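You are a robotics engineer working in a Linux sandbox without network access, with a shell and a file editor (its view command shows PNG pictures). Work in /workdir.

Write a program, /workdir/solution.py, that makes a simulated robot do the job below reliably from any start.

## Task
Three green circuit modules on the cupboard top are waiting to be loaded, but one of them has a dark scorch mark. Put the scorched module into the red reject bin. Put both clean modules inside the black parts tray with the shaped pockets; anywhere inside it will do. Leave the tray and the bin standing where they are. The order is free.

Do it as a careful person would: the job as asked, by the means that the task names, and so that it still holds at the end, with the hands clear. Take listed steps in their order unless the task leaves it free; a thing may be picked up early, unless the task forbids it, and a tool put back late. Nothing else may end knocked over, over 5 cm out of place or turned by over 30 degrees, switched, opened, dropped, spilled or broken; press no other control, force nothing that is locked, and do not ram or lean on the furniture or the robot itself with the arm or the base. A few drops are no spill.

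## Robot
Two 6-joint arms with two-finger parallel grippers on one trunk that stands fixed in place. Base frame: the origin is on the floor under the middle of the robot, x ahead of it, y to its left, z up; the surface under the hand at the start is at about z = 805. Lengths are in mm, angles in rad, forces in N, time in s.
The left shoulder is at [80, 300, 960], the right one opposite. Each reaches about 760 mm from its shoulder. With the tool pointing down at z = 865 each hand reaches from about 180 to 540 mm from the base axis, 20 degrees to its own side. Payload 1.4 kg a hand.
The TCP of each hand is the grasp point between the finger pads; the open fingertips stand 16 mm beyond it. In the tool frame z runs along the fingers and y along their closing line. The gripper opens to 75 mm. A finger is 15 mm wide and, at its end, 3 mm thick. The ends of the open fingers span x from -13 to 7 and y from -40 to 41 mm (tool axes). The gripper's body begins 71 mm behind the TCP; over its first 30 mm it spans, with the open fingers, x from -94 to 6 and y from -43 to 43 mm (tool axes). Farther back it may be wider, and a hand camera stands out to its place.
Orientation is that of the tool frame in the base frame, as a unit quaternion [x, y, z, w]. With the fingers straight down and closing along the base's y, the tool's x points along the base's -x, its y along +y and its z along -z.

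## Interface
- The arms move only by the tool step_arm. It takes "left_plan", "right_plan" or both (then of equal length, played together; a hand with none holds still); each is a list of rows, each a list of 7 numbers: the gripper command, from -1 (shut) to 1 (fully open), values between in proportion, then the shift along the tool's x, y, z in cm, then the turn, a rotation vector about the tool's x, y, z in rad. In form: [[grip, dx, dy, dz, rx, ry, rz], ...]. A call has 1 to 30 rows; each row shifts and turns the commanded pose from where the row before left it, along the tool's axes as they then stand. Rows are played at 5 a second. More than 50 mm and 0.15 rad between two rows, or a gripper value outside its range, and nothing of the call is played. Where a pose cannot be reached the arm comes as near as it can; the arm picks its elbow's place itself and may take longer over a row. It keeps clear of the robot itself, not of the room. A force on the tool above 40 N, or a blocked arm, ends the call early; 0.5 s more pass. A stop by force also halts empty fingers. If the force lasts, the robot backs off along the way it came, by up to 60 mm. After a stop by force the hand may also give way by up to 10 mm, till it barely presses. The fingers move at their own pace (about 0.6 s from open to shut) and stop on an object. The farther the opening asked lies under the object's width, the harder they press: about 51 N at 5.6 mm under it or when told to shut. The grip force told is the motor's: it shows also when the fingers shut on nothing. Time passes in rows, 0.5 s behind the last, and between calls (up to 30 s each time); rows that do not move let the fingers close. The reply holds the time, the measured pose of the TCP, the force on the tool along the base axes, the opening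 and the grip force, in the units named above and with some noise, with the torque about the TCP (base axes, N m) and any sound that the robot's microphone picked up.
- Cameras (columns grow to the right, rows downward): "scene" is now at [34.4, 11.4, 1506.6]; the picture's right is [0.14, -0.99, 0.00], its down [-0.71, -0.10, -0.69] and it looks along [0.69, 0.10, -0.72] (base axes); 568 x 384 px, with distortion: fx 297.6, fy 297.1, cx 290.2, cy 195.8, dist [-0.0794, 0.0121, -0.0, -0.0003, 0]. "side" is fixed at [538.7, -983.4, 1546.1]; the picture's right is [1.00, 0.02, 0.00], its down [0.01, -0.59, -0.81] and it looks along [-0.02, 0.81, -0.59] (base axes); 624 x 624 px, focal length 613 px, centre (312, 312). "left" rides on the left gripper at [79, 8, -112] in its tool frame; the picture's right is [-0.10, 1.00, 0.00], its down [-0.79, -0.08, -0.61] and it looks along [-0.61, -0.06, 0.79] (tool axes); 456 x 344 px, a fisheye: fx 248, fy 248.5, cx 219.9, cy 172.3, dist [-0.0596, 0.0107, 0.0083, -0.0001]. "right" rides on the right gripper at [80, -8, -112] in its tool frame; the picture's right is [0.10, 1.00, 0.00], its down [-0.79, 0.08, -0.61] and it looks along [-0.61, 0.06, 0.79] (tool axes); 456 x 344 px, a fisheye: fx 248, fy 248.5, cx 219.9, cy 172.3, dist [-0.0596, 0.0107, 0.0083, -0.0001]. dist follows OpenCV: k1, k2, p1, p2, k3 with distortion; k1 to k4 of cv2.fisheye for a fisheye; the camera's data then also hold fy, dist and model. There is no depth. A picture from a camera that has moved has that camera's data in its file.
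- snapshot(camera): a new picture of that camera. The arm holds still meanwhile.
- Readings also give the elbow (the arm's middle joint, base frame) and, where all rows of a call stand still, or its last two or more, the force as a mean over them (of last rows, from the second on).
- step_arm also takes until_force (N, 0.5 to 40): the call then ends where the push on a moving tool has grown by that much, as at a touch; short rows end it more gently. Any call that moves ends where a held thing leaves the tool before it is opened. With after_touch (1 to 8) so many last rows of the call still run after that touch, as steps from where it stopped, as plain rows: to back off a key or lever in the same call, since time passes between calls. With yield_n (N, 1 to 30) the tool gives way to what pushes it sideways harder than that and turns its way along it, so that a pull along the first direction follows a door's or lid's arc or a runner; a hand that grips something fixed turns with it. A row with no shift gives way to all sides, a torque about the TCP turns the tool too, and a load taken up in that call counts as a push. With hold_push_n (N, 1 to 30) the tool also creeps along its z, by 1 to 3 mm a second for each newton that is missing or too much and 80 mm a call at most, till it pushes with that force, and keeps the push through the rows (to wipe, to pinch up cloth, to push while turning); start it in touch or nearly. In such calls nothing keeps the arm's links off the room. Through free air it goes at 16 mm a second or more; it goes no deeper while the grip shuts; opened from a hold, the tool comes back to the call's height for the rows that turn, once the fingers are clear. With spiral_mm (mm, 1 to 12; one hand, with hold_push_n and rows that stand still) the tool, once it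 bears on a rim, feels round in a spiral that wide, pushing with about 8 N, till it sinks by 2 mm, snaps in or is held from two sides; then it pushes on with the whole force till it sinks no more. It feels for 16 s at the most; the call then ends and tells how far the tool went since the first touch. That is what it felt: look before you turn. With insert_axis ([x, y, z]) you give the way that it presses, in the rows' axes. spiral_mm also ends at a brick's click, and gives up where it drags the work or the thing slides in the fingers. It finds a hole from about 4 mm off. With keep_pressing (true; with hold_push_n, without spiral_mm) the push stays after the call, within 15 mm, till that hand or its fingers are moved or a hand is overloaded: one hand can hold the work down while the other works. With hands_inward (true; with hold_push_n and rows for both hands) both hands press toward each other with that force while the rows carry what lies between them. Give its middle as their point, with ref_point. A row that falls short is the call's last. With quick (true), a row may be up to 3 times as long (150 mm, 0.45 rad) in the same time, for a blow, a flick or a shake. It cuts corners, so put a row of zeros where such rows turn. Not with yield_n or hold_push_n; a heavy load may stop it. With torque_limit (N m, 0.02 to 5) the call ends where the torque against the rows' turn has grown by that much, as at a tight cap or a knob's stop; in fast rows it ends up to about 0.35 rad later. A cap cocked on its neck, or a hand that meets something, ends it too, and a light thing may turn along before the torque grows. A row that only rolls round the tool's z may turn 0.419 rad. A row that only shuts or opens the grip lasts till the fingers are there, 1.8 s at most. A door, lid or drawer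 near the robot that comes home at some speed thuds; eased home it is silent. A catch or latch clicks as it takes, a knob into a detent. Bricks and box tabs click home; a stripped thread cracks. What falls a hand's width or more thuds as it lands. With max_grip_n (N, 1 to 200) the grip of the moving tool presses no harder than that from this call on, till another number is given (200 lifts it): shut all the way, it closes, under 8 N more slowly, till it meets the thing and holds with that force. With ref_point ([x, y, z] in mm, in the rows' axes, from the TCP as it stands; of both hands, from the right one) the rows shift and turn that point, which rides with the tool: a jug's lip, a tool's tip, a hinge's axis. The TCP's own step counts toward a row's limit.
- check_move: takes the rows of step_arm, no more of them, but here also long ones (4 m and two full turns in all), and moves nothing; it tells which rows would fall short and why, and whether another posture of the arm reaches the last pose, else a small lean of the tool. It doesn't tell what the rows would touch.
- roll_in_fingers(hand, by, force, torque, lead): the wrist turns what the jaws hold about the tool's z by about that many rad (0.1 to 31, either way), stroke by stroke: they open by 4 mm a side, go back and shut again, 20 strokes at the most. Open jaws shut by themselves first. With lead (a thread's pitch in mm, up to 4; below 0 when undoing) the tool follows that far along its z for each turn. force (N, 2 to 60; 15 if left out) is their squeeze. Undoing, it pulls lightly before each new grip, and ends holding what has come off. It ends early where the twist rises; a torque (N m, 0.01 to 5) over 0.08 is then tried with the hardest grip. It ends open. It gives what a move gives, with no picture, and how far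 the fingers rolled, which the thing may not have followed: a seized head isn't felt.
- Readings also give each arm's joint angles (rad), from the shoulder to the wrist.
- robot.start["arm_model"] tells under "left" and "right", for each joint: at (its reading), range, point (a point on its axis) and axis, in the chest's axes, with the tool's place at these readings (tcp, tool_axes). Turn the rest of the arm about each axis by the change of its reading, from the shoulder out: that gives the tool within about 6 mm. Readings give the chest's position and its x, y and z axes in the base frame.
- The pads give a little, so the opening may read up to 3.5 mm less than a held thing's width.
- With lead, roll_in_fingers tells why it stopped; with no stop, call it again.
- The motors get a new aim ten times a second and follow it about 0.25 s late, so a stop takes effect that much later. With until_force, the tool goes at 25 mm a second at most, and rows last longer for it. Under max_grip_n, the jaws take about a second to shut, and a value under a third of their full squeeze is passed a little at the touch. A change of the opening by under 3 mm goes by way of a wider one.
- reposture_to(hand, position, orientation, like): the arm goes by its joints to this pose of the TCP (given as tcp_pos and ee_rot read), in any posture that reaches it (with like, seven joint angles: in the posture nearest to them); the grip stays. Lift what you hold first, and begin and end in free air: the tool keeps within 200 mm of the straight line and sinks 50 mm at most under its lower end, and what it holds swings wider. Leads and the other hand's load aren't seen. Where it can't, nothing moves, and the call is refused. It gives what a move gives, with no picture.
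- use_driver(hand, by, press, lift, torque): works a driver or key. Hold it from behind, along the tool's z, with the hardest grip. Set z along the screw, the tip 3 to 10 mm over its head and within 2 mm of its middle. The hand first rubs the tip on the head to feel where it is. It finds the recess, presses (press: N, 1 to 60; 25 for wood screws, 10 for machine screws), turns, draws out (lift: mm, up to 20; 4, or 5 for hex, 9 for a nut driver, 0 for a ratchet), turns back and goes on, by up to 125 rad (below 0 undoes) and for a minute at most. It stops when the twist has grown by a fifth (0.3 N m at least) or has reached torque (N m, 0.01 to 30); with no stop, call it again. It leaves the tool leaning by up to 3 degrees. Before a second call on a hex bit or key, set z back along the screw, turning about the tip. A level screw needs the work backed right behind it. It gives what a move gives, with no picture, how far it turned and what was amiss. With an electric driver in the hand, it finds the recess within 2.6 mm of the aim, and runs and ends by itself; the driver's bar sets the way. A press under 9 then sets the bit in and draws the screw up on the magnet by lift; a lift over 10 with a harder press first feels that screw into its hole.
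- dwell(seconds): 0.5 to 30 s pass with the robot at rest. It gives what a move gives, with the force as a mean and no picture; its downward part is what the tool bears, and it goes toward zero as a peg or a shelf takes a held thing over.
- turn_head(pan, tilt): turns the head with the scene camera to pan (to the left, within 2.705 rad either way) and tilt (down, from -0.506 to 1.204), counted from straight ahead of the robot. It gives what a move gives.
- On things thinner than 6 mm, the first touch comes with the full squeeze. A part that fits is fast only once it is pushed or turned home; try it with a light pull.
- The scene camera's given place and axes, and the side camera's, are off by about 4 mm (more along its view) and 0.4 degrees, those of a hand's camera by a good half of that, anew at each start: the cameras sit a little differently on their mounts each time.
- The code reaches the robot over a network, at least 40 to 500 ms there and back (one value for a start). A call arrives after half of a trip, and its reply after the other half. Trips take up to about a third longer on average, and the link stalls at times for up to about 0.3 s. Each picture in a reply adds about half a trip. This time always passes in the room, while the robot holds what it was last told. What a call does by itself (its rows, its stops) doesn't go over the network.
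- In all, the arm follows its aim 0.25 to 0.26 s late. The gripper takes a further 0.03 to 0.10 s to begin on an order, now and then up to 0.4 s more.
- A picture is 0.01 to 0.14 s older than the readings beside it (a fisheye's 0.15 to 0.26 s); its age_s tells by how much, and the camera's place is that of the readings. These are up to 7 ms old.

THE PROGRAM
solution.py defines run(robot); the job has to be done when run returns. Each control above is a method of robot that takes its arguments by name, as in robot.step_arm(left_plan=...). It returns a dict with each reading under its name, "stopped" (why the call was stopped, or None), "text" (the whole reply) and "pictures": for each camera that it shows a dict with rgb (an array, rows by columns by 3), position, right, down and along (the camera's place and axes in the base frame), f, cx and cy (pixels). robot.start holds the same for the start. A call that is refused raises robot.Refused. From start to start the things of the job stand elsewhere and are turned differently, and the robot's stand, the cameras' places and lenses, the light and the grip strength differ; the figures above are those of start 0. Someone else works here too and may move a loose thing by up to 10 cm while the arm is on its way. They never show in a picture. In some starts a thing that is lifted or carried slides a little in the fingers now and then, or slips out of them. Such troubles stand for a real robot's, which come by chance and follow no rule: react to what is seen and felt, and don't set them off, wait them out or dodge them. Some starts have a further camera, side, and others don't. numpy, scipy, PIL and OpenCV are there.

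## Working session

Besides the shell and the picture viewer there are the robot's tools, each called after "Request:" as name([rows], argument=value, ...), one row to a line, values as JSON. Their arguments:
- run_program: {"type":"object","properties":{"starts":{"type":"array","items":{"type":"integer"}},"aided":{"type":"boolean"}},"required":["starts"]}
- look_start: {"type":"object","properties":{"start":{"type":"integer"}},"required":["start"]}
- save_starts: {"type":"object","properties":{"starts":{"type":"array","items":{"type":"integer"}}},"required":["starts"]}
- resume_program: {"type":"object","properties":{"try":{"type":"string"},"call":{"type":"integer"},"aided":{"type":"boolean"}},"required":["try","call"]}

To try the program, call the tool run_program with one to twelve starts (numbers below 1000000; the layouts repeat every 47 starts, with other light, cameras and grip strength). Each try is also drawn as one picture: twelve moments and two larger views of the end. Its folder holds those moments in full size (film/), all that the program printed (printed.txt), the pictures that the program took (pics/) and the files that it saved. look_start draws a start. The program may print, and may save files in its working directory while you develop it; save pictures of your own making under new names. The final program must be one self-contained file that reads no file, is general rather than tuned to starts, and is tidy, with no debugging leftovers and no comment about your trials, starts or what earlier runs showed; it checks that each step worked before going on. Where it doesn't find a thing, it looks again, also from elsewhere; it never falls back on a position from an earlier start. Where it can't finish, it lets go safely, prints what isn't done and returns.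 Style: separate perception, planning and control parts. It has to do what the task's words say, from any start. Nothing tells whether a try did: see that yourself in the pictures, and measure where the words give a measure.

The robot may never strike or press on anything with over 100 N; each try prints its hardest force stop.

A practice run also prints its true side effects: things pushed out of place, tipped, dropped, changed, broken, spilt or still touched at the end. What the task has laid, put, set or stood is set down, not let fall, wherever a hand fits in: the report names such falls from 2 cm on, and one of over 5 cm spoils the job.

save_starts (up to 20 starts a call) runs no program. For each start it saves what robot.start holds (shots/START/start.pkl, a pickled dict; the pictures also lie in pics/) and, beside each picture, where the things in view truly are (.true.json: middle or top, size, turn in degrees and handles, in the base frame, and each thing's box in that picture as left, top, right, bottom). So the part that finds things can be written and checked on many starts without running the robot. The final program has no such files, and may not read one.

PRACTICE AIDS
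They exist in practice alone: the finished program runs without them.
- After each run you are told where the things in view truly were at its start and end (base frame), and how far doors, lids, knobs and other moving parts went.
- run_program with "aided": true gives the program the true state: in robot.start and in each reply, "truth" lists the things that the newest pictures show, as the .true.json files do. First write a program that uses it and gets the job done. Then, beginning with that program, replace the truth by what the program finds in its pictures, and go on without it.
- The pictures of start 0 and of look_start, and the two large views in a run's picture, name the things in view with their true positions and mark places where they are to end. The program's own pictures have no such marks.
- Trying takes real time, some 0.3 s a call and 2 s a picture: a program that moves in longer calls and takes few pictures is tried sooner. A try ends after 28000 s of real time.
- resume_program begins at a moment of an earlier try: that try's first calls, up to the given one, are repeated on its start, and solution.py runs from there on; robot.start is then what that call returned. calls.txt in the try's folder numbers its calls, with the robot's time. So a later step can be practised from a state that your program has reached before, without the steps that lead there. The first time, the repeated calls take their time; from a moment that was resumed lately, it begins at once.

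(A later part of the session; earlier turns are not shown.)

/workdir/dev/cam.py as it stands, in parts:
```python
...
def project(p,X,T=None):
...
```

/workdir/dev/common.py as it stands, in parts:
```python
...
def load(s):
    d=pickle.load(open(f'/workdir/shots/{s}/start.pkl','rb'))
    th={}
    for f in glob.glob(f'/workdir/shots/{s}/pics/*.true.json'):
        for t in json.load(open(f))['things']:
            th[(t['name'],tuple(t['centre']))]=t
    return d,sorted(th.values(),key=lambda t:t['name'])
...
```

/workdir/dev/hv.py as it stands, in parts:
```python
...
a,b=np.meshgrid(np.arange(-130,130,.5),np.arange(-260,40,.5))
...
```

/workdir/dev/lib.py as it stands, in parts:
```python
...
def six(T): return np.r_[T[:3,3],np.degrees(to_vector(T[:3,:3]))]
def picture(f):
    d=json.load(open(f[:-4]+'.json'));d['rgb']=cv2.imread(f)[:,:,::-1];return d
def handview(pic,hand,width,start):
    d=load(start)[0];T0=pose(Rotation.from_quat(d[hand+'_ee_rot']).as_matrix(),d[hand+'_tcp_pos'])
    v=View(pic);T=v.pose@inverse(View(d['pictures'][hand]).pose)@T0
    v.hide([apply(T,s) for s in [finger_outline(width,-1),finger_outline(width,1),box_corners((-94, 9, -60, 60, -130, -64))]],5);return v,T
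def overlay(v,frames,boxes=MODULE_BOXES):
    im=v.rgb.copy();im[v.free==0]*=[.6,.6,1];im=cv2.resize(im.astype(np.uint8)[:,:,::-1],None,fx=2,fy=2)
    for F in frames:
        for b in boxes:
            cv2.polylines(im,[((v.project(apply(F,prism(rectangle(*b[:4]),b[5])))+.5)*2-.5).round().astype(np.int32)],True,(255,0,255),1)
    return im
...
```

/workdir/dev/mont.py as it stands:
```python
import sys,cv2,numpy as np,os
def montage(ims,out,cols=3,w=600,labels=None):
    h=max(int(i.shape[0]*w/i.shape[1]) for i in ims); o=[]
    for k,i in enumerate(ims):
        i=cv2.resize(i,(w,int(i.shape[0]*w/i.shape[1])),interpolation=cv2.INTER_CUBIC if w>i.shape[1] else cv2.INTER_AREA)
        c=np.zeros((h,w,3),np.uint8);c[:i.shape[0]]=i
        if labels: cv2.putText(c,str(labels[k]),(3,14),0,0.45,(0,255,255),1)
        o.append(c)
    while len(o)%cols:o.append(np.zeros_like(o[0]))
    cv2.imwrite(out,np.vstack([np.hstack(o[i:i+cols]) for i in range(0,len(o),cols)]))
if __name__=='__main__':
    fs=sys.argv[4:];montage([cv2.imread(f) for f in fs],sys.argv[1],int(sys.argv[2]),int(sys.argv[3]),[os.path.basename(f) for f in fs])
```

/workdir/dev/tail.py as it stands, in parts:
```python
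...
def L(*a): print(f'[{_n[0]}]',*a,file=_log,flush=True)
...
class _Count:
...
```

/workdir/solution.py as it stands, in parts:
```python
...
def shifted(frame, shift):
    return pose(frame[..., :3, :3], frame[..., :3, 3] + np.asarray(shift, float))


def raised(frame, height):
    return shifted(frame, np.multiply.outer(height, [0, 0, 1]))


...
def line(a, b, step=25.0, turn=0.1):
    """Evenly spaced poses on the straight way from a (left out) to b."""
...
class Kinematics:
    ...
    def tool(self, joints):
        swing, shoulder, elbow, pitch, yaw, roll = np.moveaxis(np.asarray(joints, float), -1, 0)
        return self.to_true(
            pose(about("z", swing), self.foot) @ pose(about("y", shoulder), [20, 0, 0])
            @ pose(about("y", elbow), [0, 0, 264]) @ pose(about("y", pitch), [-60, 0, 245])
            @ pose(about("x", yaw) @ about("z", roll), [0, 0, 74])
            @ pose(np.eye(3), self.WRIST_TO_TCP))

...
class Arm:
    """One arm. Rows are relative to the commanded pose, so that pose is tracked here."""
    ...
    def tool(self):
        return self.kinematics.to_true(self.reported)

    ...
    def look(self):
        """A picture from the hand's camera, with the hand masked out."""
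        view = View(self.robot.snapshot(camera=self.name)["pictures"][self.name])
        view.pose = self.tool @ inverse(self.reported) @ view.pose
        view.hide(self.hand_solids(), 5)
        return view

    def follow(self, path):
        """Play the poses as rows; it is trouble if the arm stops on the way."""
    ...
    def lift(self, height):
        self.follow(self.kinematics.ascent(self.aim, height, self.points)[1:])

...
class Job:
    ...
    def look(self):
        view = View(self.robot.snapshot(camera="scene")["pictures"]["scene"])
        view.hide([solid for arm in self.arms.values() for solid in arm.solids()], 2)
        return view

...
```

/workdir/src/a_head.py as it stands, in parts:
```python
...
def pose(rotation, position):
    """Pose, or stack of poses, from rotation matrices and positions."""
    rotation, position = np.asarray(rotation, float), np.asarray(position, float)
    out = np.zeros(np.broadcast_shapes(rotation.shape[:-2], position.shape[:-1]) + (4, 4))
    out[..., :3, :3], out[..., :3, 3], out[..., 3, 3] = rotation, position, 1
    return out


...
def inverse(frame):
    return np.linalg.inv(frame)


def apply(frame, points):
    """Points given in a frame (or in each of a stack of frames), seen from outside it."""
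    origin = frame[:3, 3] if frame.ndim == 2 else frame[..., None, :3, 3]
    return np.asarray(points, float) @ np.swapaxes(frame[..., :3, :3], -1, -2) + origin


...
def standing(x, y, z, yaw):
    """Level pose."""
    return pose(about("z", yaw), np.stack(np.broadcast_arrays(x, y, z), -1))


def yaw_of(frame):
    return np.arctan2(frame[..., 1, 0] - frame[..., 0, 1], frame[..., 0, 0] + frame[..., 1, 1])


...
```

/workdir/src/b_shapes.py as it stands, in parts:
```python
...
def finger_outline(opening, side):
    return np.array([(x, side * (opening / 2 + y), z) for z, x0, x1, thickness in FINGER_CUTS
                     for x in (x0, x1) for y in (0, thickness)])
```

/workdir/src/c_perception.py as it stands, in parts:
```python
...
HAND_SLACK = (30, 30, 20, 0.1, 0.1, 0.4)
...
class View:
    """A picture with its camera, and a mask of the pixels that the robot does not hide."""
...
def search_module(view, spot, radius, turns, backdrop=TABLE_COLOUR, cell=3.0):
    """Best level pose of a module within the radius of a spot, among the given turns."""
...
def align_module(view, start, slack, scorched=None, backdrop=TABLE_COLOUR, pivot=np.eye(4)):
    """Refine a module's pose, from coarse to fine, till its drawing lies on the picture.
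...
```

```bash
cd /workdir && ls runs runs/013_start16 runs/013_start16/pics && cat runs/013_start16/log.txt && cat runs/013_start16/printed.txt | tail -20; cat dev/lib.py dev/common.py dev/x6.py dev/t4.py
```

```text
runs:
003_start2
004_start2
005_start0
006_start2
007_start0
008_start0
009_start1
009_start2
009_start3
009_start4
009_start5
009_start6
010_start14
010_start19
010_start4
010_start5
010_start7
010_start8
011_start14
011_start19
011_start4
012_start16
013_start16

runs/013_start16:
calls.txt
film
film.png
log.txt
pics
printed.txt
solution.py

runs/013_start16/pics:
000_left.json
000_left.png
000_right.json
000_right.png
000_scene.json
000_scene.png
000_side.json
000_side.png
010_scene.json
010_scene.png
013_right.json
013_right.png
015_right.json
015_right.png
021_right.json
021_right.png
027_right.json
027_right.png
030_right.json
030_right.png
031_scene.json
031_scene.png
032_scene.json
032_scene.png
033_scene.json
033_scene.png
034_side.json
034_side.png
035_scene.json
035_scene.png
036_side.json
036_side.png
048_scene.json
048_scene.png
049_side.json
049_side.png
058_scene.json
058_scene.png
061_right.json
061_right.png
063_right.json
063_right.png
069_right.json
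069_right.png
085_scene.json
085_scene.png
087_scene.json
087_scene.png
089_scene.json
089_scene.png
091_scene.json
091_scene.png
095_left.json
095_left.png
[1]     move 8 [297.2 246.9 987.5] lag [-1.7  1.2 -6.9] F [-0.1, 0.2, -3.4] w 75.1
[2]     move 14 [ 199.   512.7 1064.9] lag [ 1.5 -1.5 -4. ] F [-0.8, -2.2, -4.4] w 75.1
[4]     move 8 [ 397.4 -300.   993.4] lag [ 0.2 -0.1 -1.1] F [-4.9, 0.8, -1.2] w 75.0
[5]     move 13 [ 198.1 -516.2 1066.8] lag [ 0.6 -2.  -2.1] F [3.4, -2.2, 3.4] w 75.0
[8] SURVEY bin [ 637.9 -321.9  805.    23.1] tray [555.7 299.3 805.  112.5]
[8]    wait [ 385.6 -182.6  805.   177.4] m0.92 s1.00 sh0.96
[8]    wait [ 379.8 -316.1  805.    73. ] m0.90 s1.00 sh0.27
[8]    wait [ 646.3 -113.   805.    77.3] m0.88 s1.00 sh0.86
[9]     move 14 [ 333.5 -313.4  900. ] lag [-0.4  0.7  2.6] F [-2.7, -2.0, 0.2] w 46.2
[10]   align m0.71 s0.83 [  1.7   0.2 -11.6  -0.1   0.4  -0.3]
[10] sight shift [-0.2 -5.6 11.6] skew [-0.1 -0.4 -0.3]
[11]     move 4 [ 336.8 -314.6  863.6] lag [ 2.9 -0.5  2.2] F [0.4, -0.2, 2.0] w 46.2
[12]   align m0.75 s0.81 [-0.9 -0.7  2.9  1.6  0.2  0.3]
[12] sight shift [-2.2 -4.   7.5] skew [ 1.5 -0.6  0.3]
[13]     move 2 [ 333.5 -314.4  841.4] lag [ 1.4 -0.7  5.3] F [-5.8, 0.1, 4.4] w 45.9
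[14]     move 1 [ 334.  -314.2  841.2] lag [ 1.5 -0.8  8.4] F [-3.2, 0.8, 6.0] w 45.9
[15]     move 1 [ 334.  -314.4  841. ] lag [ 1.6 -1.1 11.2] F [-4.6, -0.2, 8.2] w 45.6
[16]     move 1 [ 334.  -314.2  840.8] lag [ 1.7 -1.1 13.9] F [-3.2, 0.9, 8.0] w 45.6
[16]   settle err [ 0.1 -0.1  3.4] ang 1.0 lead [ -1.6   1.  -10.5] res 66
[17]   align m0.73 s0.80 [-1.8 -1.1 -2.1 -0.4  0.6 -0.2]
[17] sight shift [-2.6 -2.5  9.8] skew [ 1.1 -1.2  0.1]
[18]     move 1 [ 334.  -313.   842.7] lag [ 1.9 -0.4 18. ] F [-3.9, 2.7, 13.2] w 45.5
[19]     move 1 [ 335.6 -315.2  842. ] lag [ 3.6 -1.8 21.6] F [-2.0, 4.4, 14.3] w 45.5
[19]   settle err [ 1.7 -1.2  4.6] ang 1.5 lead [ -1.9   0.6 -17. ] res 64
[20]     move 2 [ 340.9 -317.9  840.4] lag [ 8.9 -4.5 20. ] F [-0.7, 2.2, 12.9] w 15.9
[21]     move 3 [ 329.2 -314.8  857.5] lag [-2.8 -1.4 -4.9] F [0.4, 0.5, -3.5] w 15.9
[22]   align m0.62 s0.83 [-2.   1.  -1.9  0.3 -0.2  0. ]
[22] hold slid 2.6596818041568895 w 15.9
[23]     move 26 [ 601.3 -296.8  992.2] lag [-3.4  0.3 -0.4] F [-6.2, 0.1, -2.8] w 15.9
[24]   align m0.72 s0.82 [ 1.4  0.5  0.4  0.2 -2.5 -0.4]
[24] hold slid 2.532788687958714 w 15.9
[25] STILL bin 0.97 0.98 3
[25] STILL tray 0.97 0.97 0
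[25] SPARE 15.243350304108276
[30] ATBIN m0.00 s0.00 scenecorr [ 0. -0.  0.] trueerr [-3.  -2.8 -7.2] ([631.0, -329.0, 981.0], 25.0, 45, [937.0, 1026.0]) ([636.0, -318.0, 867.0], 23.0, 0, [805.0, 930.0])
[31]     move 4 [ 605.2 -297.1  960.1] lag [-3.4  0.2 -3.2] F [8.2, -1.1, 1.1] w 15.9
[32]     move 4 [ 608.2 -297.3  939.1] lag [-3.1  0.1 -2.2] F [-5.3, 0.4, -1.6] w 15.9
[33]     move 4 [ 608.8 -297.5  915.1] lag [-4.1 -0.2 -3.8] F [-7.5, 0.3, -1.4] w 15.9
[34]     move 4 [ 611.3 -296.8  898.7] lag [-3.5  0.4  2.3] F [-4.5, 0.0, -1.0] w 15.9
[35]     move 4 [ 612.7 -297.4  874.1] lag [-3.1 -0.   0.6] F [7.0, -0.6, -0.9] w 15.9
[36]     move 2 [ 613.2 -297.9  862.8] lag [-3.  -0.6  0.7] F [-8.7, 1.0, 1.3] w 15.9
[37]     move 2 [ 612.6 -297.2  862.6] lag [-3.4 -0.3 12.4] F [5.0, -0.9, 5.6] w 15.9
[38]     move 2 [ 612.4 -297.5  862.2] lag [-3.7 -0.6 24. ] F [5.6, 0.1, 8.8] w 15.9
[39]     move 1 [ 612.6 -297.5  862.5] lag [-3.5 -0.6 14.3] F [-5.7, 0.4, 3.1] w 15.9
[41] lower over 6.250433773300529 pred [ 646.3 -330.7  853.4] yaw 21 tilt 38 low 815 true ([642.0, -329.0, 847.0], 22.0, 37, [809.0, 886.0])
[42]     move 2 [ 612.8 -296.7  863.2] lag [-3.3  0.2 15. ] F [0.2, -0.3, -0.1] w 28.7
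[43]     move 3 [ 605.9 -297.7  874.9] lag [ -0.9   1.1 -13. ] F [3.2, 0.8, -1.5] w 28.7
[44]     move 10 [ 603.2 -299.9 1027.3] lag [ 0.9 -1.1 -6.6] F [9.0, -0.5, 3.2] w 28.7
[45]     move 19 [ 198.9 -518.8 1077.1] lag [ 4.  -2.1 -1.6] F [2.4, -2.1, 3.4] w 28.7
[48] SURVEY bin [ 639.1 -323.4  805.    23.1] tray [556.1 299.6 805.  112.5]
[48]    wait [ 385.6 -182.7  805.   177.4] m0.92 s1.00 sh0.95
[48]    wait [ 646.3 -113.1  805.    77.3] m0.89 s1.00 sh0.85
[48] right endA-25 [0.]
[49]     move 17 [ 400.  -233.   903.8] lag [ 0.7 -0.1  2.8] F [1.0, -1.8, 1.1] w 74.8
[50]   align m0.85 s1.00 [ 0.4 -3.3  2.7 -4.7 -3.9  0.9]
[50] sight shift [-6.4  5.4 12. ] skew [-2.7 -6.  -0.8]
[51]     move 4 [ 398.3 -232.1  865.5] lag [-1.   0.8  0.5] F [-2.5, 0.9, 1.5] w 74.8
[52]   align m0.74 s1.00 [ 1.8 -3.1 -0.7 -2.  -3.2 -0.4]
[52] sight shift [-7.8  4.6 15.3] skew [-5.4 -8.  -2.6]
[53]     move 3 [ 397.3 -231.9  844.4] lag [-2.6  1.5  3.7] F [-6.3, 1.4, 2.9] w 74.8
[54]     move 1 [ 398.1 -232.5  844.4] lag [-3.4  1.7  6.4] F [-4.8, 1.1, 3.5] w 74.7
[55]     move 1 [ 398.3 -232.7  844.4] lag [-4.2  1.8  9.1] F [-4.9, 0.8, 3.8] w 74.7
[56]     move 1 [ 398.7 -231.8  844.4] lag [-4.6  2.9 11.9] F [-6.1, 1.1, 5.9] w 74.5
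[56]   settle err [-0.6  1.1  3.4] ang 1.2 lead [ 4.  -1.8 -8.5] res 63
[57]   align m0.65 s1.00 [ 2.7 -4.5 -1.  -0.4 -0.9 -0.1]
[57] sight shift [-5.8  0.4 17. ] skew [-6.2 -8.4 -3.1]
[58]     move 1 [ 400.7 -235.7  845.9] lag [-3.5  0.7 15.7] F [-4.3, -1.4, 6.1] w 74.4
[59]     move 1 [ 400.7 -235.5  845.7] lag [-2.4 -1.3 19.4] F [-3.6, -3.9, 8.9] w 74.3
[59]   settle err [ 1.4 -2.6  4.7] ang 0.9 lead [  3.8  -1.3 -14.7] res 62
[60]     move 2 [ 409.  -233.3  843.5] lag [ 5.9  0.9 17.2] F [-1.4, -1.2, 7.4] w 53.2
[61]     move 2 [ 402.5 -232.8  845.4] lag [-0.6  1.4 19.1] F [-3.6, -2.8, 7.5] w 74.5
[62]     move 2 [ 399.  -233.3  852. ] lag [-4.1  0.9 -4.3] F [3.3, -1.8, -3.2] w 75.0
[63]     move 1 [ 400.8 -233.4  851.8] lag [-2.5  0.5  0.3] F [0.2, -0.3, -0.3] w 75.0
[64]     move 1 [ 403.5 -233.7  850.7] lag [ 1.4 -0.2  3.8] F [-2.1, 0.2, 0.7] w 75.0
[65]     move 1 [ 401.5 -233.6  847.2] lag [ 2.7 -0.8  4. ] F [2.4, -0.3, -0.4] w 75.0
[65]   settle err [ 2.2 -0.7  1.2] ang 1.5 lead [-0.5  0.1 -2.8] res 61
[66]     move 2 [ 402.  -233.1  847.1] lag [ 3.2 -0.3  3.9] F [2.7, -0.6, 1.4] w 53.1
[67]     move 20 [ 192.8 -512.8 1081.6] lag [ 1.1  1.  -4.3] F [1.6, -0.5, -3.9] w 53.1
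[76] SURVEY bin [ 638.6 -323.8  805.    23.1] tray [556.4 297.8 805.  112.3]
[76]    wait [ 646.7 -114.5  805.    76.7] m0.91 s1.00 sh0.98
[76] left endA-25 [inf]
[78]     move 32 [564.3 -65.2 894.2] lag [-2.1  1.4  6.5] F [6.3, -4.4, 1.6] w 75.1
[79]   align m0.87 s0.98 [-0.2 -1.5  2.  -1.3 -0.5 -3.2]
[79] sight shift [ 3.  -1.2 -0.1] skew [-0.5 -2.1  2.3]
[81]     move 32 [ 202.3  516.2 1069.8] lag [1.8 3.2 1. ] F [0.8, 1.2, -0.2] w 75.1
Traceback (most recent call last):
  File "solution.py", line 1393, in run
    k=arm.kinematics;p=m.pose[:3,3]+[60,0,0];T=pose(pointing(k.bearing(p),1.55,0),p);T=raised(T,805-apply(T@arm.held,MODULE_POINTS)[:,2].min());L('res',k.reserve(T))
                                                                                                          ~^~~~~~~~~
ValueError: matmul: Input operand 1 does not have enough dimensions (has 0, gufunc core with signature (n?,k),(k,m?)->(n?,m?) requires 1)
import glob
exec(''.join(open(f).read() for f in sorted(glob.glob('/workdir/src/*.py'))))
np.set_printoptions(precision=2,suppress=True,linewidth=200)
from common import load,starts
def tpose(t): return standing(t['centre'][0],t['centre'][1],805,np.radians(t['yaw']))
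def wrap(a,m=360): return (a+m/2)%m-m/2
import json,pickle
def six(T): return np.r_[T[:3,3],np.degrees(to_vector(T[:3,:3]))]
def picture(f):
    d=json.load(open(f[:-4]+'.json'));d['rgb']=cv2.imread(f)[:,:,::-1];return d
def handview(pic,hand,width,start):
    d=load(start)[0];T0=pose(Rotation.from_quat(d[hand+'_ee_rot']).as_matrix(),d[hand+'_tcp_pos'])
    v=View(pic);T=v.pose@inverse(View(d['pictures'][hand]).pose)@T0
    v.hide([apply(T,s) for s in [finger_outline(width,-1),finger_outline(width,1),box_corners((-94, 9, -60, 60, -130, -64))]],5);return v,T
def overlay(v,frames,boxes=MODULE_BOXES):
    im=v.rgb.copy();im[v.free==0]*=[.6,.6,1];im=cv2.resize(im.astype(np.uint8)[:,:,::-1],None,fx=2,fy=2)
    for F in frames:
        for b in boxes:
            cv2.polylines(im,[((v.project(apply(F,prism(rectangle(*b[:4]),b[5])))+.5)*2-.5).round().astype(np.int32)],True,(255,0,255),1)
    return im
def true_scene(th):
    ms=[Module(tpose(t),1,1,0.3 if 'scorched' in t['name'] else 1) for t in th if 'module' in t['name']]
    B=tpose(th[3]);T=tpose(th[2])
    ground=np.concatenate([apply(m.pose,MODULE_POINTS) for m in ms]+[apply(B,box_corners(BIN_BOTTOM)),apply(T,.8*box_corners(TRAY_BODY))])
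    return Scene(B,T,ms,[],ground)
def gname(g):
    i=GRASPS.index(g);k=i//7
    return f"{'pinch pinch2 endA endB deep'.split()[k]}{np.degrees(np.arcsin(-g.tool[2,0])):+.0f}"
import pickle, json, glob, os, numpy as np
def load(s):
    d=pickle.load(open(f'/workdir/shots/{s}/start.pkl','rb'))
    th={}
    for f in glob.glob(f'/workdir/shots/{s}/pics/*.true.json'):
        for t in json.load(open(f))['things']:
            th[(t['name'],tuple(t['centre']))]=t
    return d,sorted(th.values(),key=lambda t:t['name'])
def starts():
    return sorted(int(x) for x in os.listdir('/workdir/shots'))
def run(robot):
    _R[0]=robot=_Count(robot);job=Job(robot)
    for arm in job.arms.values(): arm.lift(110);arm.park(Terrain([]))
    job.survey();sc=job.scene;K={n:a.kinematics for n,a in job.arms.items()}
    m=[m for m in sc.waiting if m.scorched][0];st=plan_transfer(K,sc,m,Counter());job.transfer(st);job.arms[st.hand].park(sc.terrain())
    for _ in range(2):
        job.survey();sc=job.scene;m=min(sc.waiting,key=lambda m:m.pose[0,3]);ter=sc.terrain(m)
        n,g=min(((n,g) for n in K for g in GRASPS[14:16]),key=lambda w:access_cost(K[w[0]],w[1],m.pose[None],ter)[0]);arm=job.arms[n];L(n,gname(g),access_cost(K[n],g,m.pose[None],ter))
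        try: pick(arm,m,g,sc);break
        except Trouble: arm.park(sc.terrain())
    k=arm.kinematics;p=m.pose[:3,3]+[60,0,0];T=pose(pointing(k.bearing(p),1.55,0),p);T=raised(T,805-apply(T@arm.held,MODULE_POINTS)[:,2].min());L('res',k.reserve(T))
    arm.travel(arm.above(T,40),ter);arm.lower(T,40);release(arm,70,60);arm.park(ter);job.look();L('PIC')
    c,T=plan_lookout(k,p,ter);arm.travel(T,ter);arm.look();L('PIC');arm.park(ter)
from lib import *
import sys,time
def simulate(sc,name):
    arms={'left':Kinematics(1),'right':Kinematics(-1)};o=f'{name} ';t0=time.time()
    for _ in range(8):
        if not sc.waiting:break
        st=plan_step(arms,sc,Counter())
        if st is None:o+=' STUCK';break
        m=st.module;o+=f" | {'S' if m.scorched else 'c'} {st.hand[0]} "
        if isinstance(st,Slide):o+=f'SLIDE {np.linalg.norm(st.shift):.0f} t{np.degrees(np.arccos(-st.tool[2,2])):.0f} ${st.cost:.0f}';m.pose=shifted(m.pose,st.shift);continue
        o+=f'{gname(st.grasp)} ${st.cost:.0f}'
        if st.stage is not None:o+=' STAGE';m.pose=st.stage;continue
        ter=sc.terrain(m);H=inverse(st.grasp.tool);c,T=placer_for(m)(arms[st.hand],st.grasp,H,sc,ter,3);P=T@H
        sc.waiting=[w for w in sc.waiting if w is not m]
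        if m.scorched:
            mg=max(k for k in range(0,31,2) if ter.headroom(P,MODULE_POINTS,k)>-1)
            o+=f' [drop {apply(P,MODULE_POINTS)[:,2].min()-809:.0f} tilt {np.degrees(np.arccos(P[2,2])):.0f} m{mg}]'
        else:m.pose=P;sc.loaded.append(m)
    print(o,f'{time.time()-t0:.0f}s',flush=True)
if __name__=='__main__':
    for s in map(int,sys.argv[1:]): simulate(true_scene(load(s)[1]),s)
```

View /workdir/start0/pics/000_scene.png

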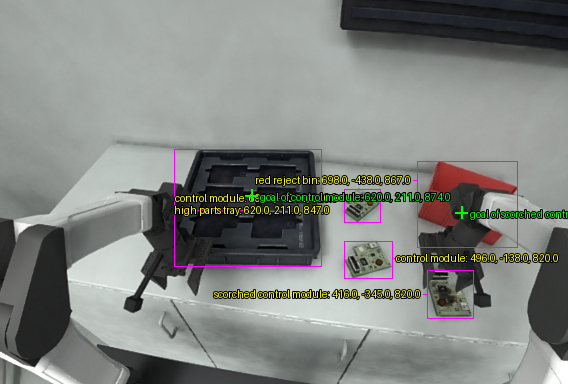

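```bash
cd /workdir && cat dev/t8.py dev/pics.py; python3 dev/mont.py view/a.png 3 600 runs/013_start16/pics/0{61,63,69}_right.png runs/013_start16/pics/0{13,15,21}_right.png
```

```text
from lib import *
from pics import files
F=files('012_start16');ims=[];M=standing(385.7,-182.7,805,np.radians(177.5))
for c in (58,60,65):
    v,T=handview(picture(F[c]),'right',75,16)
    st=search_module(v,M[:3,3],54,yaw_of(M)+np.radians([-12,-6,0,6,12]));m=align_module(v,st,HAND_SLACK,False);t=M@inverse(m.pose)@T
    print(c,m.match,m.seen,t[:3,3]-T[:3,3],six(inverse(T)@t)[3:],T[:3,3]);ims.append(cv2.resize(overlay(v,[m.pose]),None,fx=.65,fy=.65))
cv2.imwrite('/workdir/view/a.png',np.hstack(ims))
import sys,glob,os
def files(run):
    calls=[int(l.split()[0]) for l in open(f'/workdir/runs/{run}/calls.txt') if 'snapshot' in l]
    fs=sorted((f for f in glob.glob(f'/workdir/runs/{run}/pics/*.png') if not os.path.basename(f).startswith('000')),key=lambda f:int(os.path.basename(f).split('_')[0]))
    return dict(zip(calls,fs))
if __name__=='__main__':
    d=files(sys.argv[1]);print(' '.join(d[int(c)] for c in sys.argv[2:]))
```

View /workdir/view/a.png

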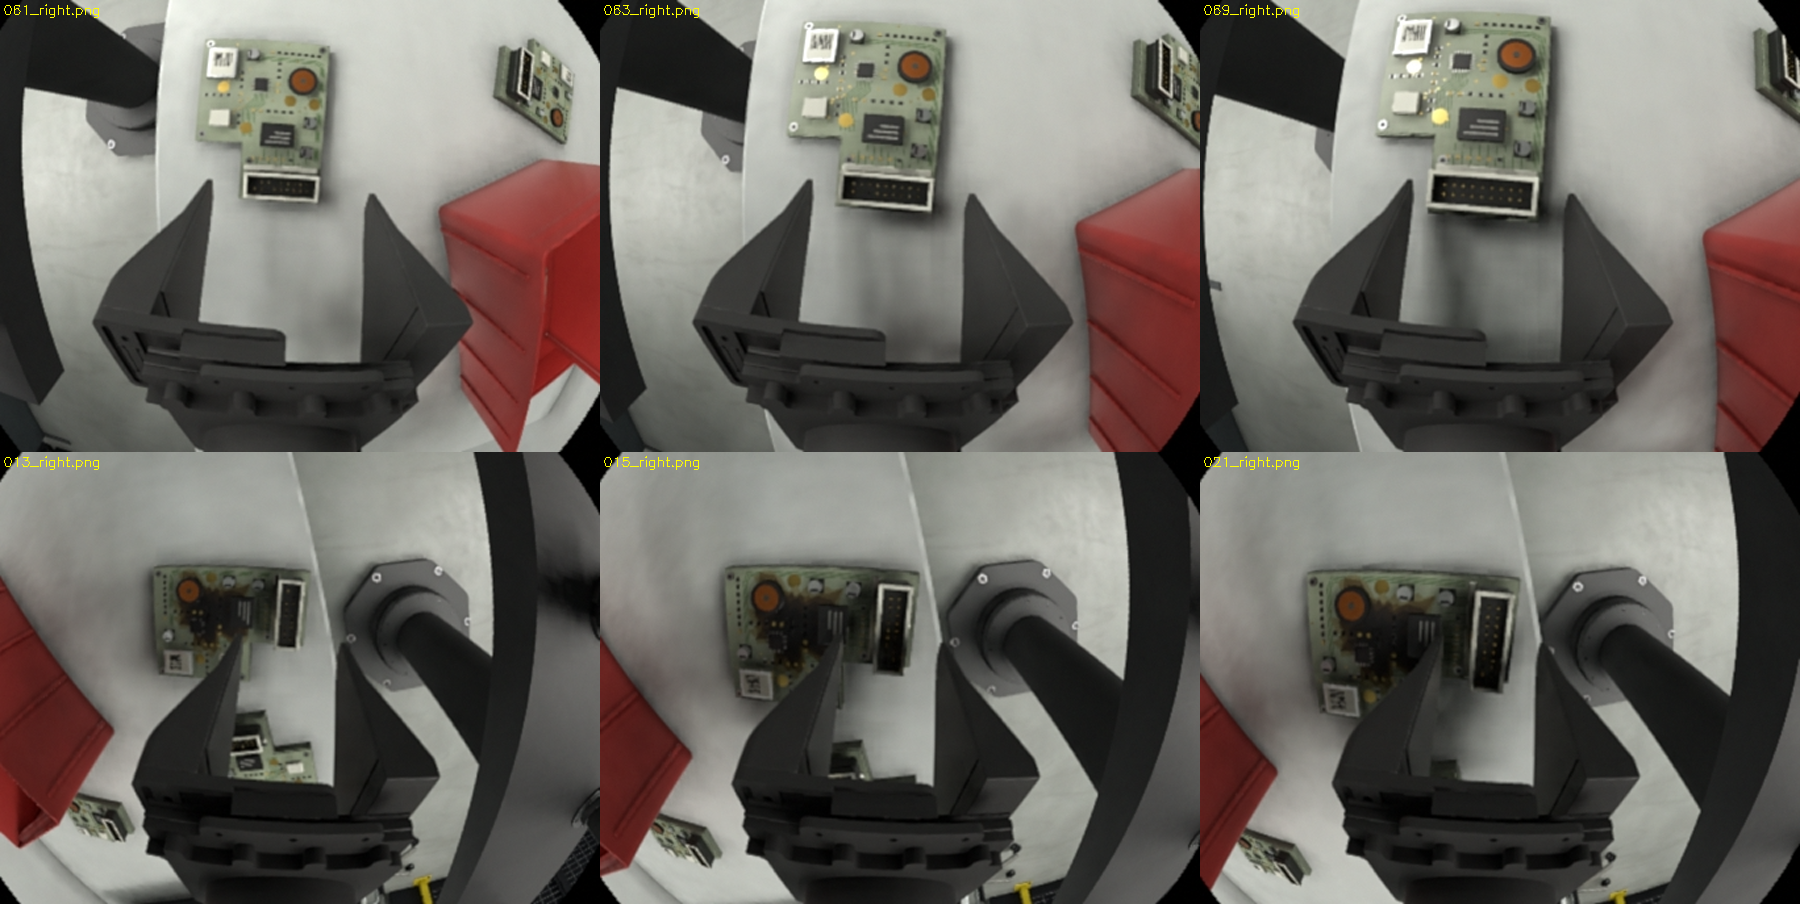

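```bash
cd /workdir && sed -n 50,62p runs/013_start16/calls.txt | cut -c1-150; python3 - <<'E'
import sys;sys.path.insert(0,'dev')
from common import *
for s in (0,2,16,17):
    print(s,[(t['name'][:8],t['size']) for t in load(s)[1]])
E
cat > dev/x7.py <<'E'
def run(robot):
    _R[0]=robot=_Count(robot);arm=Arm(robot,'right');arm.command=raised(arm.reported,-11.9)
    L(arm.tool[:3,3]);robot.snapshot(camera='side');robot.snapshot(camera='scene')
    arm.lift(50);arm.follow(line(arm.aim,shifted(arm.aim,[0,-60,0]),12))
    for _ in range(8): arm.follow(line(arm.aim,raised(arm.aim,-9),5))
    arm.look();robot.snapshot(camera='side');arm.lift(60)
E
cat src/*.py dev/tail.py dev/x7.py > solution.py
```

```text
50 82.0 s snapshot
51 83.9 s step_arm
52 84.2 s snapshot
53 85.9 s step_arm
54 86.8 s step_arm
55 87.8 s step_arm
56 88.7 s step_arm
57 88.9 s snapshot
58 90.3 s step_arm
59 91.2 s step_arm
60 92.5 s step_arm
61 93.9 s step_arm
62 95.0 s step_arm
0 [('control ', [86.0, 112.0, 30.0]), ('control ', [86.0, 112.0, 30.0]), ('high par', [420.0, 400.0, 84.0]), ('red reje', [150.0, 235.0, 125.0]), ('scorched', [86.0, 112.0, 30.0])]
2 [('control ', [86.0, 112.0, 30.0]), ('control ', [86.0, 112.0, 30.0]), ('high par', [420.0, 400.0, 84.0]), ('red reje', [150.0, 235.0, 125.0]), ('scorched', [86.0, 112.0, 30.0])]
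16 [('control ', [86.0, 112.0, 30.0]), ('control ', [86.0, 112.0, 30.0]), ('high par', [420.0, 400.0, 84.0]), ('red reje', [150.0, 235.0, 125.0]), ('scorched', [86.0, 112.0, 30.0])]
17 [('control ', [86.0, 112.0, 30.0]), ('control ', [86.0, 112.0, 30.0]), ('high par', [420.0, 400.0, 84.0]), ('red reje', [150.0, 235.0, 125.0]), ('scorched', [86.0, 112.0, 30.0])]
```

Request:
resume_program(try="013_start16", call=56, aided=true)

```text
start 16: the program ran to its end; ended at 104 s after 15 calls; force stops 0; side effects: none; picture: runs/014_start16/film.png
truly, at the start (base frame, mm): scorched control module middle [382.0, -316.0, 820.0], turned 73.0 degrees; red reject bin middle [636.0, -318.0, 867.0], turned 23.0 degrees; control module middle [386.0, -183.0, 820.0], turned 178.0 degrees; high parts tray middle [545.0, 297.0, 847.0], turned -67.0 degrees; control module middle [646.0, -111.0, 820.0], turned 77.0 degrees
truly, at the end (base frame, mm): scorched control module middle [648.0, -328.0, 824.0], turned 20.0 degrees; red reject bin middle [636.0, -318.0, 867.0], turned 23.0 degrees; control module middle [386.0, -183.0, 820.0], turned 178.0 degrees; high parts tray middle [545.0, 297.0, 847.0], turned -67.0 degrees; control module middle [646.0, -111.0, 820.0], turned 77.0 degrees
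truly, parts that move: right stock cupboard door turns from 0 (shut) to 88 (open) degrees: 0 at the start, 0 to 0 on the way, 0 at the end
```

```bash
cd /workdir && cat runs/014_start16/log.txt; ls runs/014_start16/pics; python3 - <<'E'
import cv2,glob,numpy as np
fs=sorted(glob.glob('/workdir/runs/014_start16/pics/*side.png'));print(fs)
ims=[cv2.resize(cv2.imread(f)[300:480,140:340],None,fx=4,fy=4,interpolation=cv2.INTER_CUBIC) for f in fs[-2:]]
cv2.imwrite('/workdir/view/a.png',np.hstack(ims))
E
```

```text
[0] [ 406.6 -236.6  829.2]
[3]     move 4 [ 408.1 -237.2  864.3] lag [ 1.5 -0.6 -3. ] F [1.5, -0.7, -3.3] w 75.0
[4]     move 5 [ 410.7 -297.4  870.6] lag [ 4.1 -0.8  3.3] F [-4.2, 2.2, 0.5] w 75.0
[5]     move 2 [ 411.8 -297.7  864.1] lag [ 5.2 -1.1  5.8] F [-1.3, 1.3, 0.9] w 75.0
[6]     move 2 [ 413.1 -298.4  856. ] lag [ 6.5 -1.8  6.7] F [1.9, -1.2, 1.4] w 75.0
[7]     move 2 [ 412.1 -298.2  846. ] lag [ 5.5 -1.6  5.7] F [-0.7, 1.8, 1.5] w 75.0
[8]     move 2 [ 413.4 -298.6  838. ] lag [ 6.8 -2.   6.7] F [-0.2, -0.4, 1.8] w 75.0
[9]     move 2 [ 413.2 -298.6  829.3] lag [ 6.6 -2.   7. ] F [-3.0, 2.0, 3.5] w 75.0
[10]     move 2 [ 413.6 -298.3  828.9] lag [ 7.  -1.7 15.6] F [-2.5, 0.6, 6.0] w 74.9
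[11]     move 2 [ 414.1 -298.1  827.9] lag [ 7.5 -1.5 23.6] F [-2.7, -0.8, 8.9] w 74.7
[12]     move 2 [ 413.8 -298.8  827.2] lag [ 7.2 -2.2 31.9] F [-4.0, -1.3, 11.7] w 74.7
[15]     move 4 [ 410.  -298.9  853.3] lag [ 3.4 -2.3 -2. ] F [-0.4, 0.2, -2.5] w 74.8
070_side.json
070_side.png
071_scene.json
071_scene.png
084_right.json
084_right.png
085_side.json
085_side.png
['/workdir/runs/014_start16/pics/070_side.png', '/workdir/runs/014_start16/pics/085_side.png']
```

View /workdir/view/a.png

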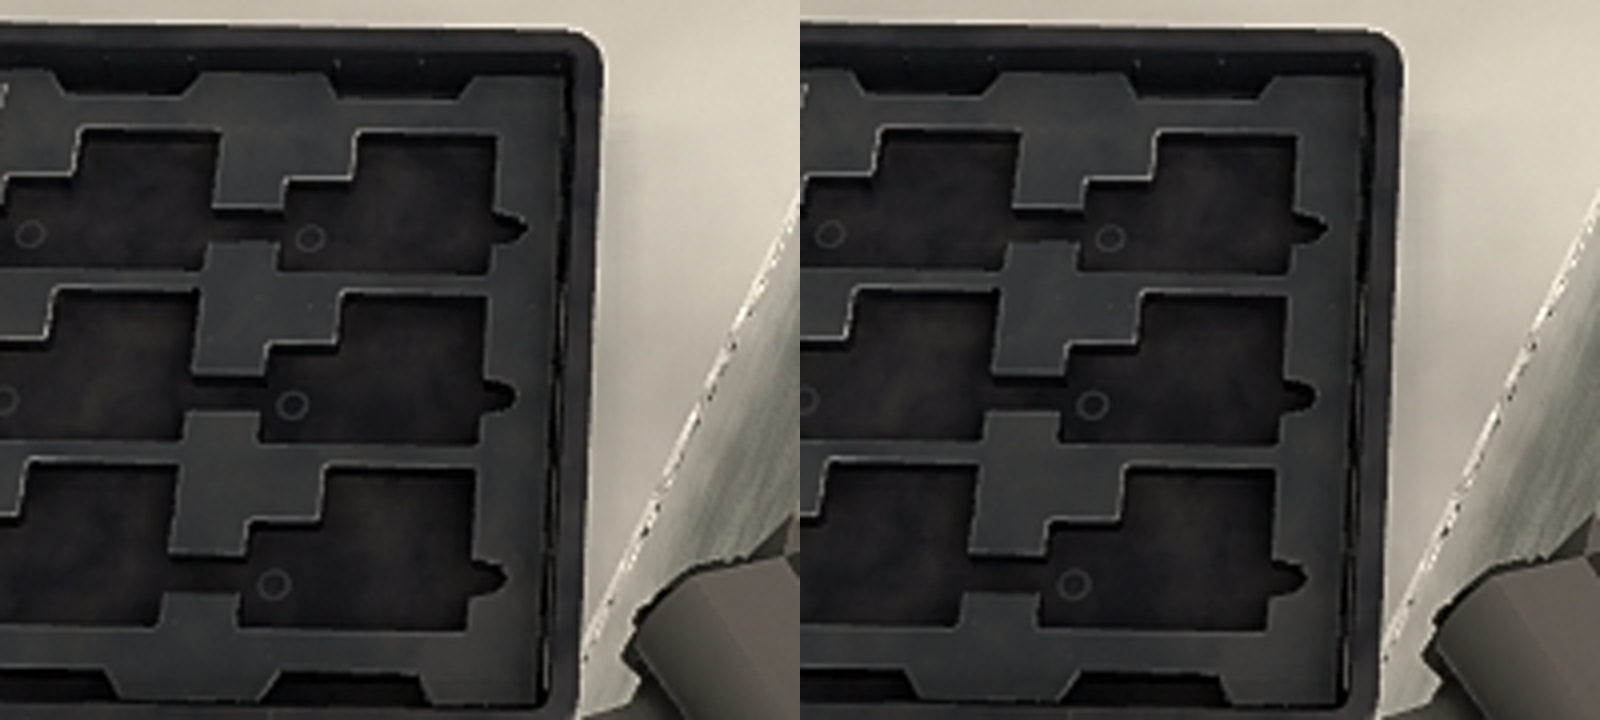

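```bash
cd /workdir/dev && cat cam.py hv.py; cat > t9.py <<'E'
from lib import *
ims=[]
for s in (0,2,16,4,5,19):
    d=load(s)[0]
    for hand in ('left','right'):
        p=d['pictures'][hand];v=View(p);T=pose(Rotation.from_quat(d[hand+'_ee_rot']).as_matrix(),d[hand+'_tcp_pos']);w=d[hand+'_width']
        C=inverse(T)@v.pose
        print(s,hand,C[:3,3],C[:3,2],v.focal,v.centre,v.rgb.shape,v.dist)
        im=cv2.resize(v.rgb.astype(np.uint8)[:,:,::-1],None,fx=2,fy=2,interpolation=cv2.INTER_CUBIC)
        for sd in (-1,1):
            for q in v.project(apply(T,finger_outline(w,sd)[[0,2,6,10,14,18]])): cv2.circle(im,tuple(((q+.5)*2-.5).round().astype(int).tolist()),2,(255,0,255),-1)
        c=(v.project(apply(T,[0,0,-5]))*2).astype(int)
        ims.append(im[c[1]-110:c[1]+130,c[0]-230:c[0]+230])
cv2.imwrite('/workdir/view/a.png',np.vstack([np.hstack(ims[i:i+4]) for i in (0,4,8)]))
E
python3 t9.py
```

```text
from base import *
def campose(p): return pose(np.array([p['right'],p['down'],p['along']]).T,p['position'])
def project(p,X,T=None):
    T=campose(p) if T is None else T
    c=(X-T[:3,3])@T[:3,:3]; k=p.get('dist',np.zeros(5))
    if p.get('model')=='fisheye':
        r=np.hypot(c[...,0],c[...,1])+1e-9;th=np.arctan2(r,c[...,2]);t2=th*th
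        s=th*(1+t2*(k[0]+t2*(k[1]+t2*(k[2]+t2*k[3]))))/r
    else:
        r2=(c[...,0]**2+c[...,1]**2)/c[...,2]**2; s=(1+k[0]*r2+k[1]*r2*r2)/c[...,2]
    return np.stack([p['cx']+p['f']*s*c[...,0],p['cy']+p.get('fy',p['f'])*s*c[...,1]],-1)
def sample(p,X,T=None,off=0.5):
    uv=(project(p,X,T)-off).astype(np.float32)
    return cv2.remap(p['rgb'],uv[...,0],uv[...,1],cv2.INTER_CUBIC)
def thing_pose(t): return pose(Rz(np.radians(t['yaw'])),[t['centre'][0],t['centre'][1],805])
def tf(T,X): return X@T[:3,:3].T+T[:3,3]
def snaps(run,cams):
    return [(e[1],e[3]) for e in pickle.load(open(f'/workdir/runs/{run}/log.pkl','rb')) if e[0]=='snap' and e[1] in cams]
def snaps(run,cams):
    o=[];last={}
    for e in pickle.load(open(f'/workdir/runs/{run}/log.pkl','rb')):
        if e[0]=='move': last=e[3]
        if e[0]=='snap' and e[1] in cams: o.append((e[1],{**last,**e[3]}))
    return o
from cam import *
from common import *
from mont import montage
S=snaps('005_start0',['side']);ims=[]
a,b=np.meshgrid(np.arange(-130,130,.5),np.arange(-260,40,.5))
for (c,r),ax in zip(S[:3]+[('side',load(0)[0])],'xyxx'):
    T=meas('right',r);p=r['pictures']['side'];v=T[:3,:3].T@(p['position']-T[:3,3]);print(v/np.linalg.norm(v))
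    ax='x' if abs(v[1])>abs(v[0]) else 'y'
    G=np.stack([a,0*a,b],-1) if ax=='x' else np.stack([0*a-30,a,b],-1)
    im=(255*(sample(p,tf(T,G))[:,:,::-1]/255)**0.55).astype(np.uint8).copy()
    for i in range(-100,101,50):
        for j in range(-250,1,50):cv2.circle(im,(260+2*i,520+2*j),2,(255,0,255) if i or j else (0,255,0),-1)
    ims.append(im)
montage(ims,'../view/m.png',4,480)
0 left [  79.34    7.34 -112.6 ] [-0.61 -0.06  0.79] [248.  248.5] [219.4 171.8] (344, 456, 3) [-0.06  0.01  0.01 -0.  ]
0 right [  80.14   -7.97 -112.66] [-0.61  0.06  0.79] [248.  248.5] [219.4 171.8] (344, 456, 3) [-0.06  0.01  0.01 -0.  ]
2 left [  79.43    7.89 -112.37] [-0.61 -0.06  0.79] [248.  248.5] [219.4 171.8] (344, 456, 3) [-0.06  0.01  0.01 -0.  ]
2 right [  79.48   -8.7  -112.33] [-0.61  0.06  0.79] [248.  248.5] [219.4 171.8] (344, 456, 3) [-0.06  0.01  0.01 -0.  ]
16 left [  79.88    7.97 -112.11] [-0.61 -0.06  0.79] [248.  248.5] [219.4 171.8] (344, 456, 3) [-0.06  0.01  0.01 -0.  ]
16 right [  79.06   -7.54 -112.35] [-0.61  0.06  0.79] [248.  248.5] [219.4 171.8] (344, 456, 3) [-0.06  0.01  0.01 -0.  ]
4 left [  79.08    7.98 -112.32] [-0.61 -0.06  0.79] [248.  248.5] [219.4 171.8] (344, 456, 3) [-0.06  0.01  0.01 -0.  ]
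4 right [  79.75   -8.56 -112.21] [-0.61  0.06  0.79] [248.  248.5] [219.4 171.8] (344, 456, 3) [-0.06  0.01  0.01 -0.  ]
5 left [  79.74    7.41 -112.53] [-0.61 -0.06  0.79] [248.  248.5] [219.4 171.8] (344, 456, 3) [-0.06  0.01  0.01 -0.  ]
5 right [  78.89   -7.33 -112.53] [-0.61  0.06  0.79] [248.  248.5] [219.4 171.8] (344, 456, 3) [-0.06  0.01  0.01 -0.  ]
19 left [  79.55    7.29 -112.24] [-0.61 -0.06  0.79] [248.  248.5] [219.4 171.8] (344, 456, 3) [-0.06  0.01  0.01 -0.  ]
19 right [  79.91   -6.81 -112.49] [-0.61  0.06  0.79] [248.  248.5] [219.4 171.8] (344, 456, 3) [-0.06  0.01  0.01 -0.  ]
```

View /workdir/view/a.png

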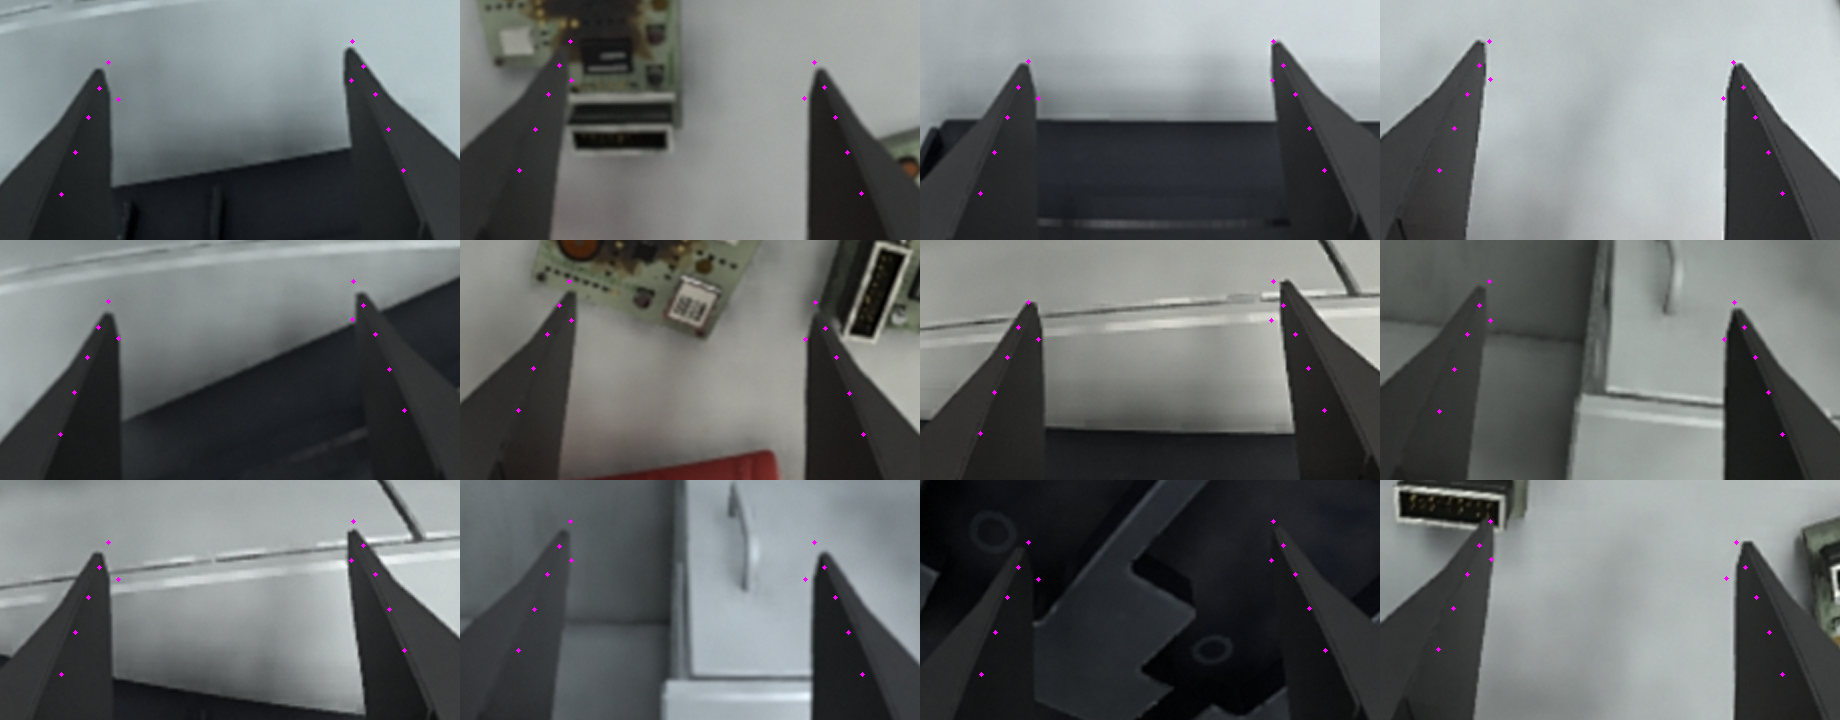

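```bash
cd /workdir/dev && cat > t8.py <<'E'
from lib import *
ims=[];M=standing(385.7,-182.7,805,np.radians(177.5))
for f in ('013_start16/pics/061_right.png','013_start16/pics/069_right.png','014_start16/pics/084_right.png'):
    v,T=handview(picture('/workdir/runs/'+f),'right',75,16)
    st=search_module(v,M[:3,3],54,yaw_of(M)+np.radians([-12,-6,0,6,12]))
    for sl in (HAND_SLACK,(30,30,20,.01,.01,.4)):
        m=align_module(v,st,sl,False);t=M@inverse(m.pose)@T
        print(f,'%.2f'%m.match,m.seen,t[:3,3]-T[:3,3],six(inverse(T)@t)[3:],T[:3,3],'tips',apply(t,[(-7,-37,16),(-7,37,16)])[:,2])
    ims.append(cv2.resize(overlay(v,[m.pose]),None,fx=1,fy=1))
ims.append(cv2.resize(cv2.imread('/workdir/runs/014_start16/pics/071_scene.png')[190:319,320:491],ims[0].shape[1::-1],interpolation=cv2.INTER_CUBIC))
cv2.imwrite('/workdir/view/a.png',np.vstack([np.hstack(ims[:2]),np.hstack(ims[2:])]))
E
python3 t8.py
```

```text
013_start16/pics/061_right.png 0.85 1.0 [-6.22  5.32 11.88] [-2.71 -5.92 -0.98] [ 402.9  -229.77  894.13] tips [885.95 891.31]
013_start16/pics/061_right.png 0.86 1.0 [-3.47 -0.08  6.81] [-0.86 -2.35  0.24] [ 402.9  -229.77  894.13] tips [882.22 884.75]
013_start16/pics/069_right.png 0.67 1.0 [-4.77  0.06 14.73] [-4.54 -7.22 -2.39] [ 406.68 -235.55  829.6 ] tips [827.92 825.88]
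013_start16/pics/069_right.png 0.70 1.0 [-3.5  -0.73  4.91] [-0.08 -2.04  0.1 ] [ 406.68 -235.55  829.6 ] tips [821.66 813.05]
014_start16/pics/084_right.png 0.85 0.6511707988980716 [-4.06 -2.03  3.26] [ 0.23 -0.72  0.01] [ 414.17 -297.62  827.39] tips [816.8  810.47]
014_start16/pics/084_right.png 0.84 0.6527131782945736 [-4.1  -1.99  2.97] [ 0.13 -0.53 -0.05] [ 414.17 -297.62  827.39] tips [816.44 810.27]
```

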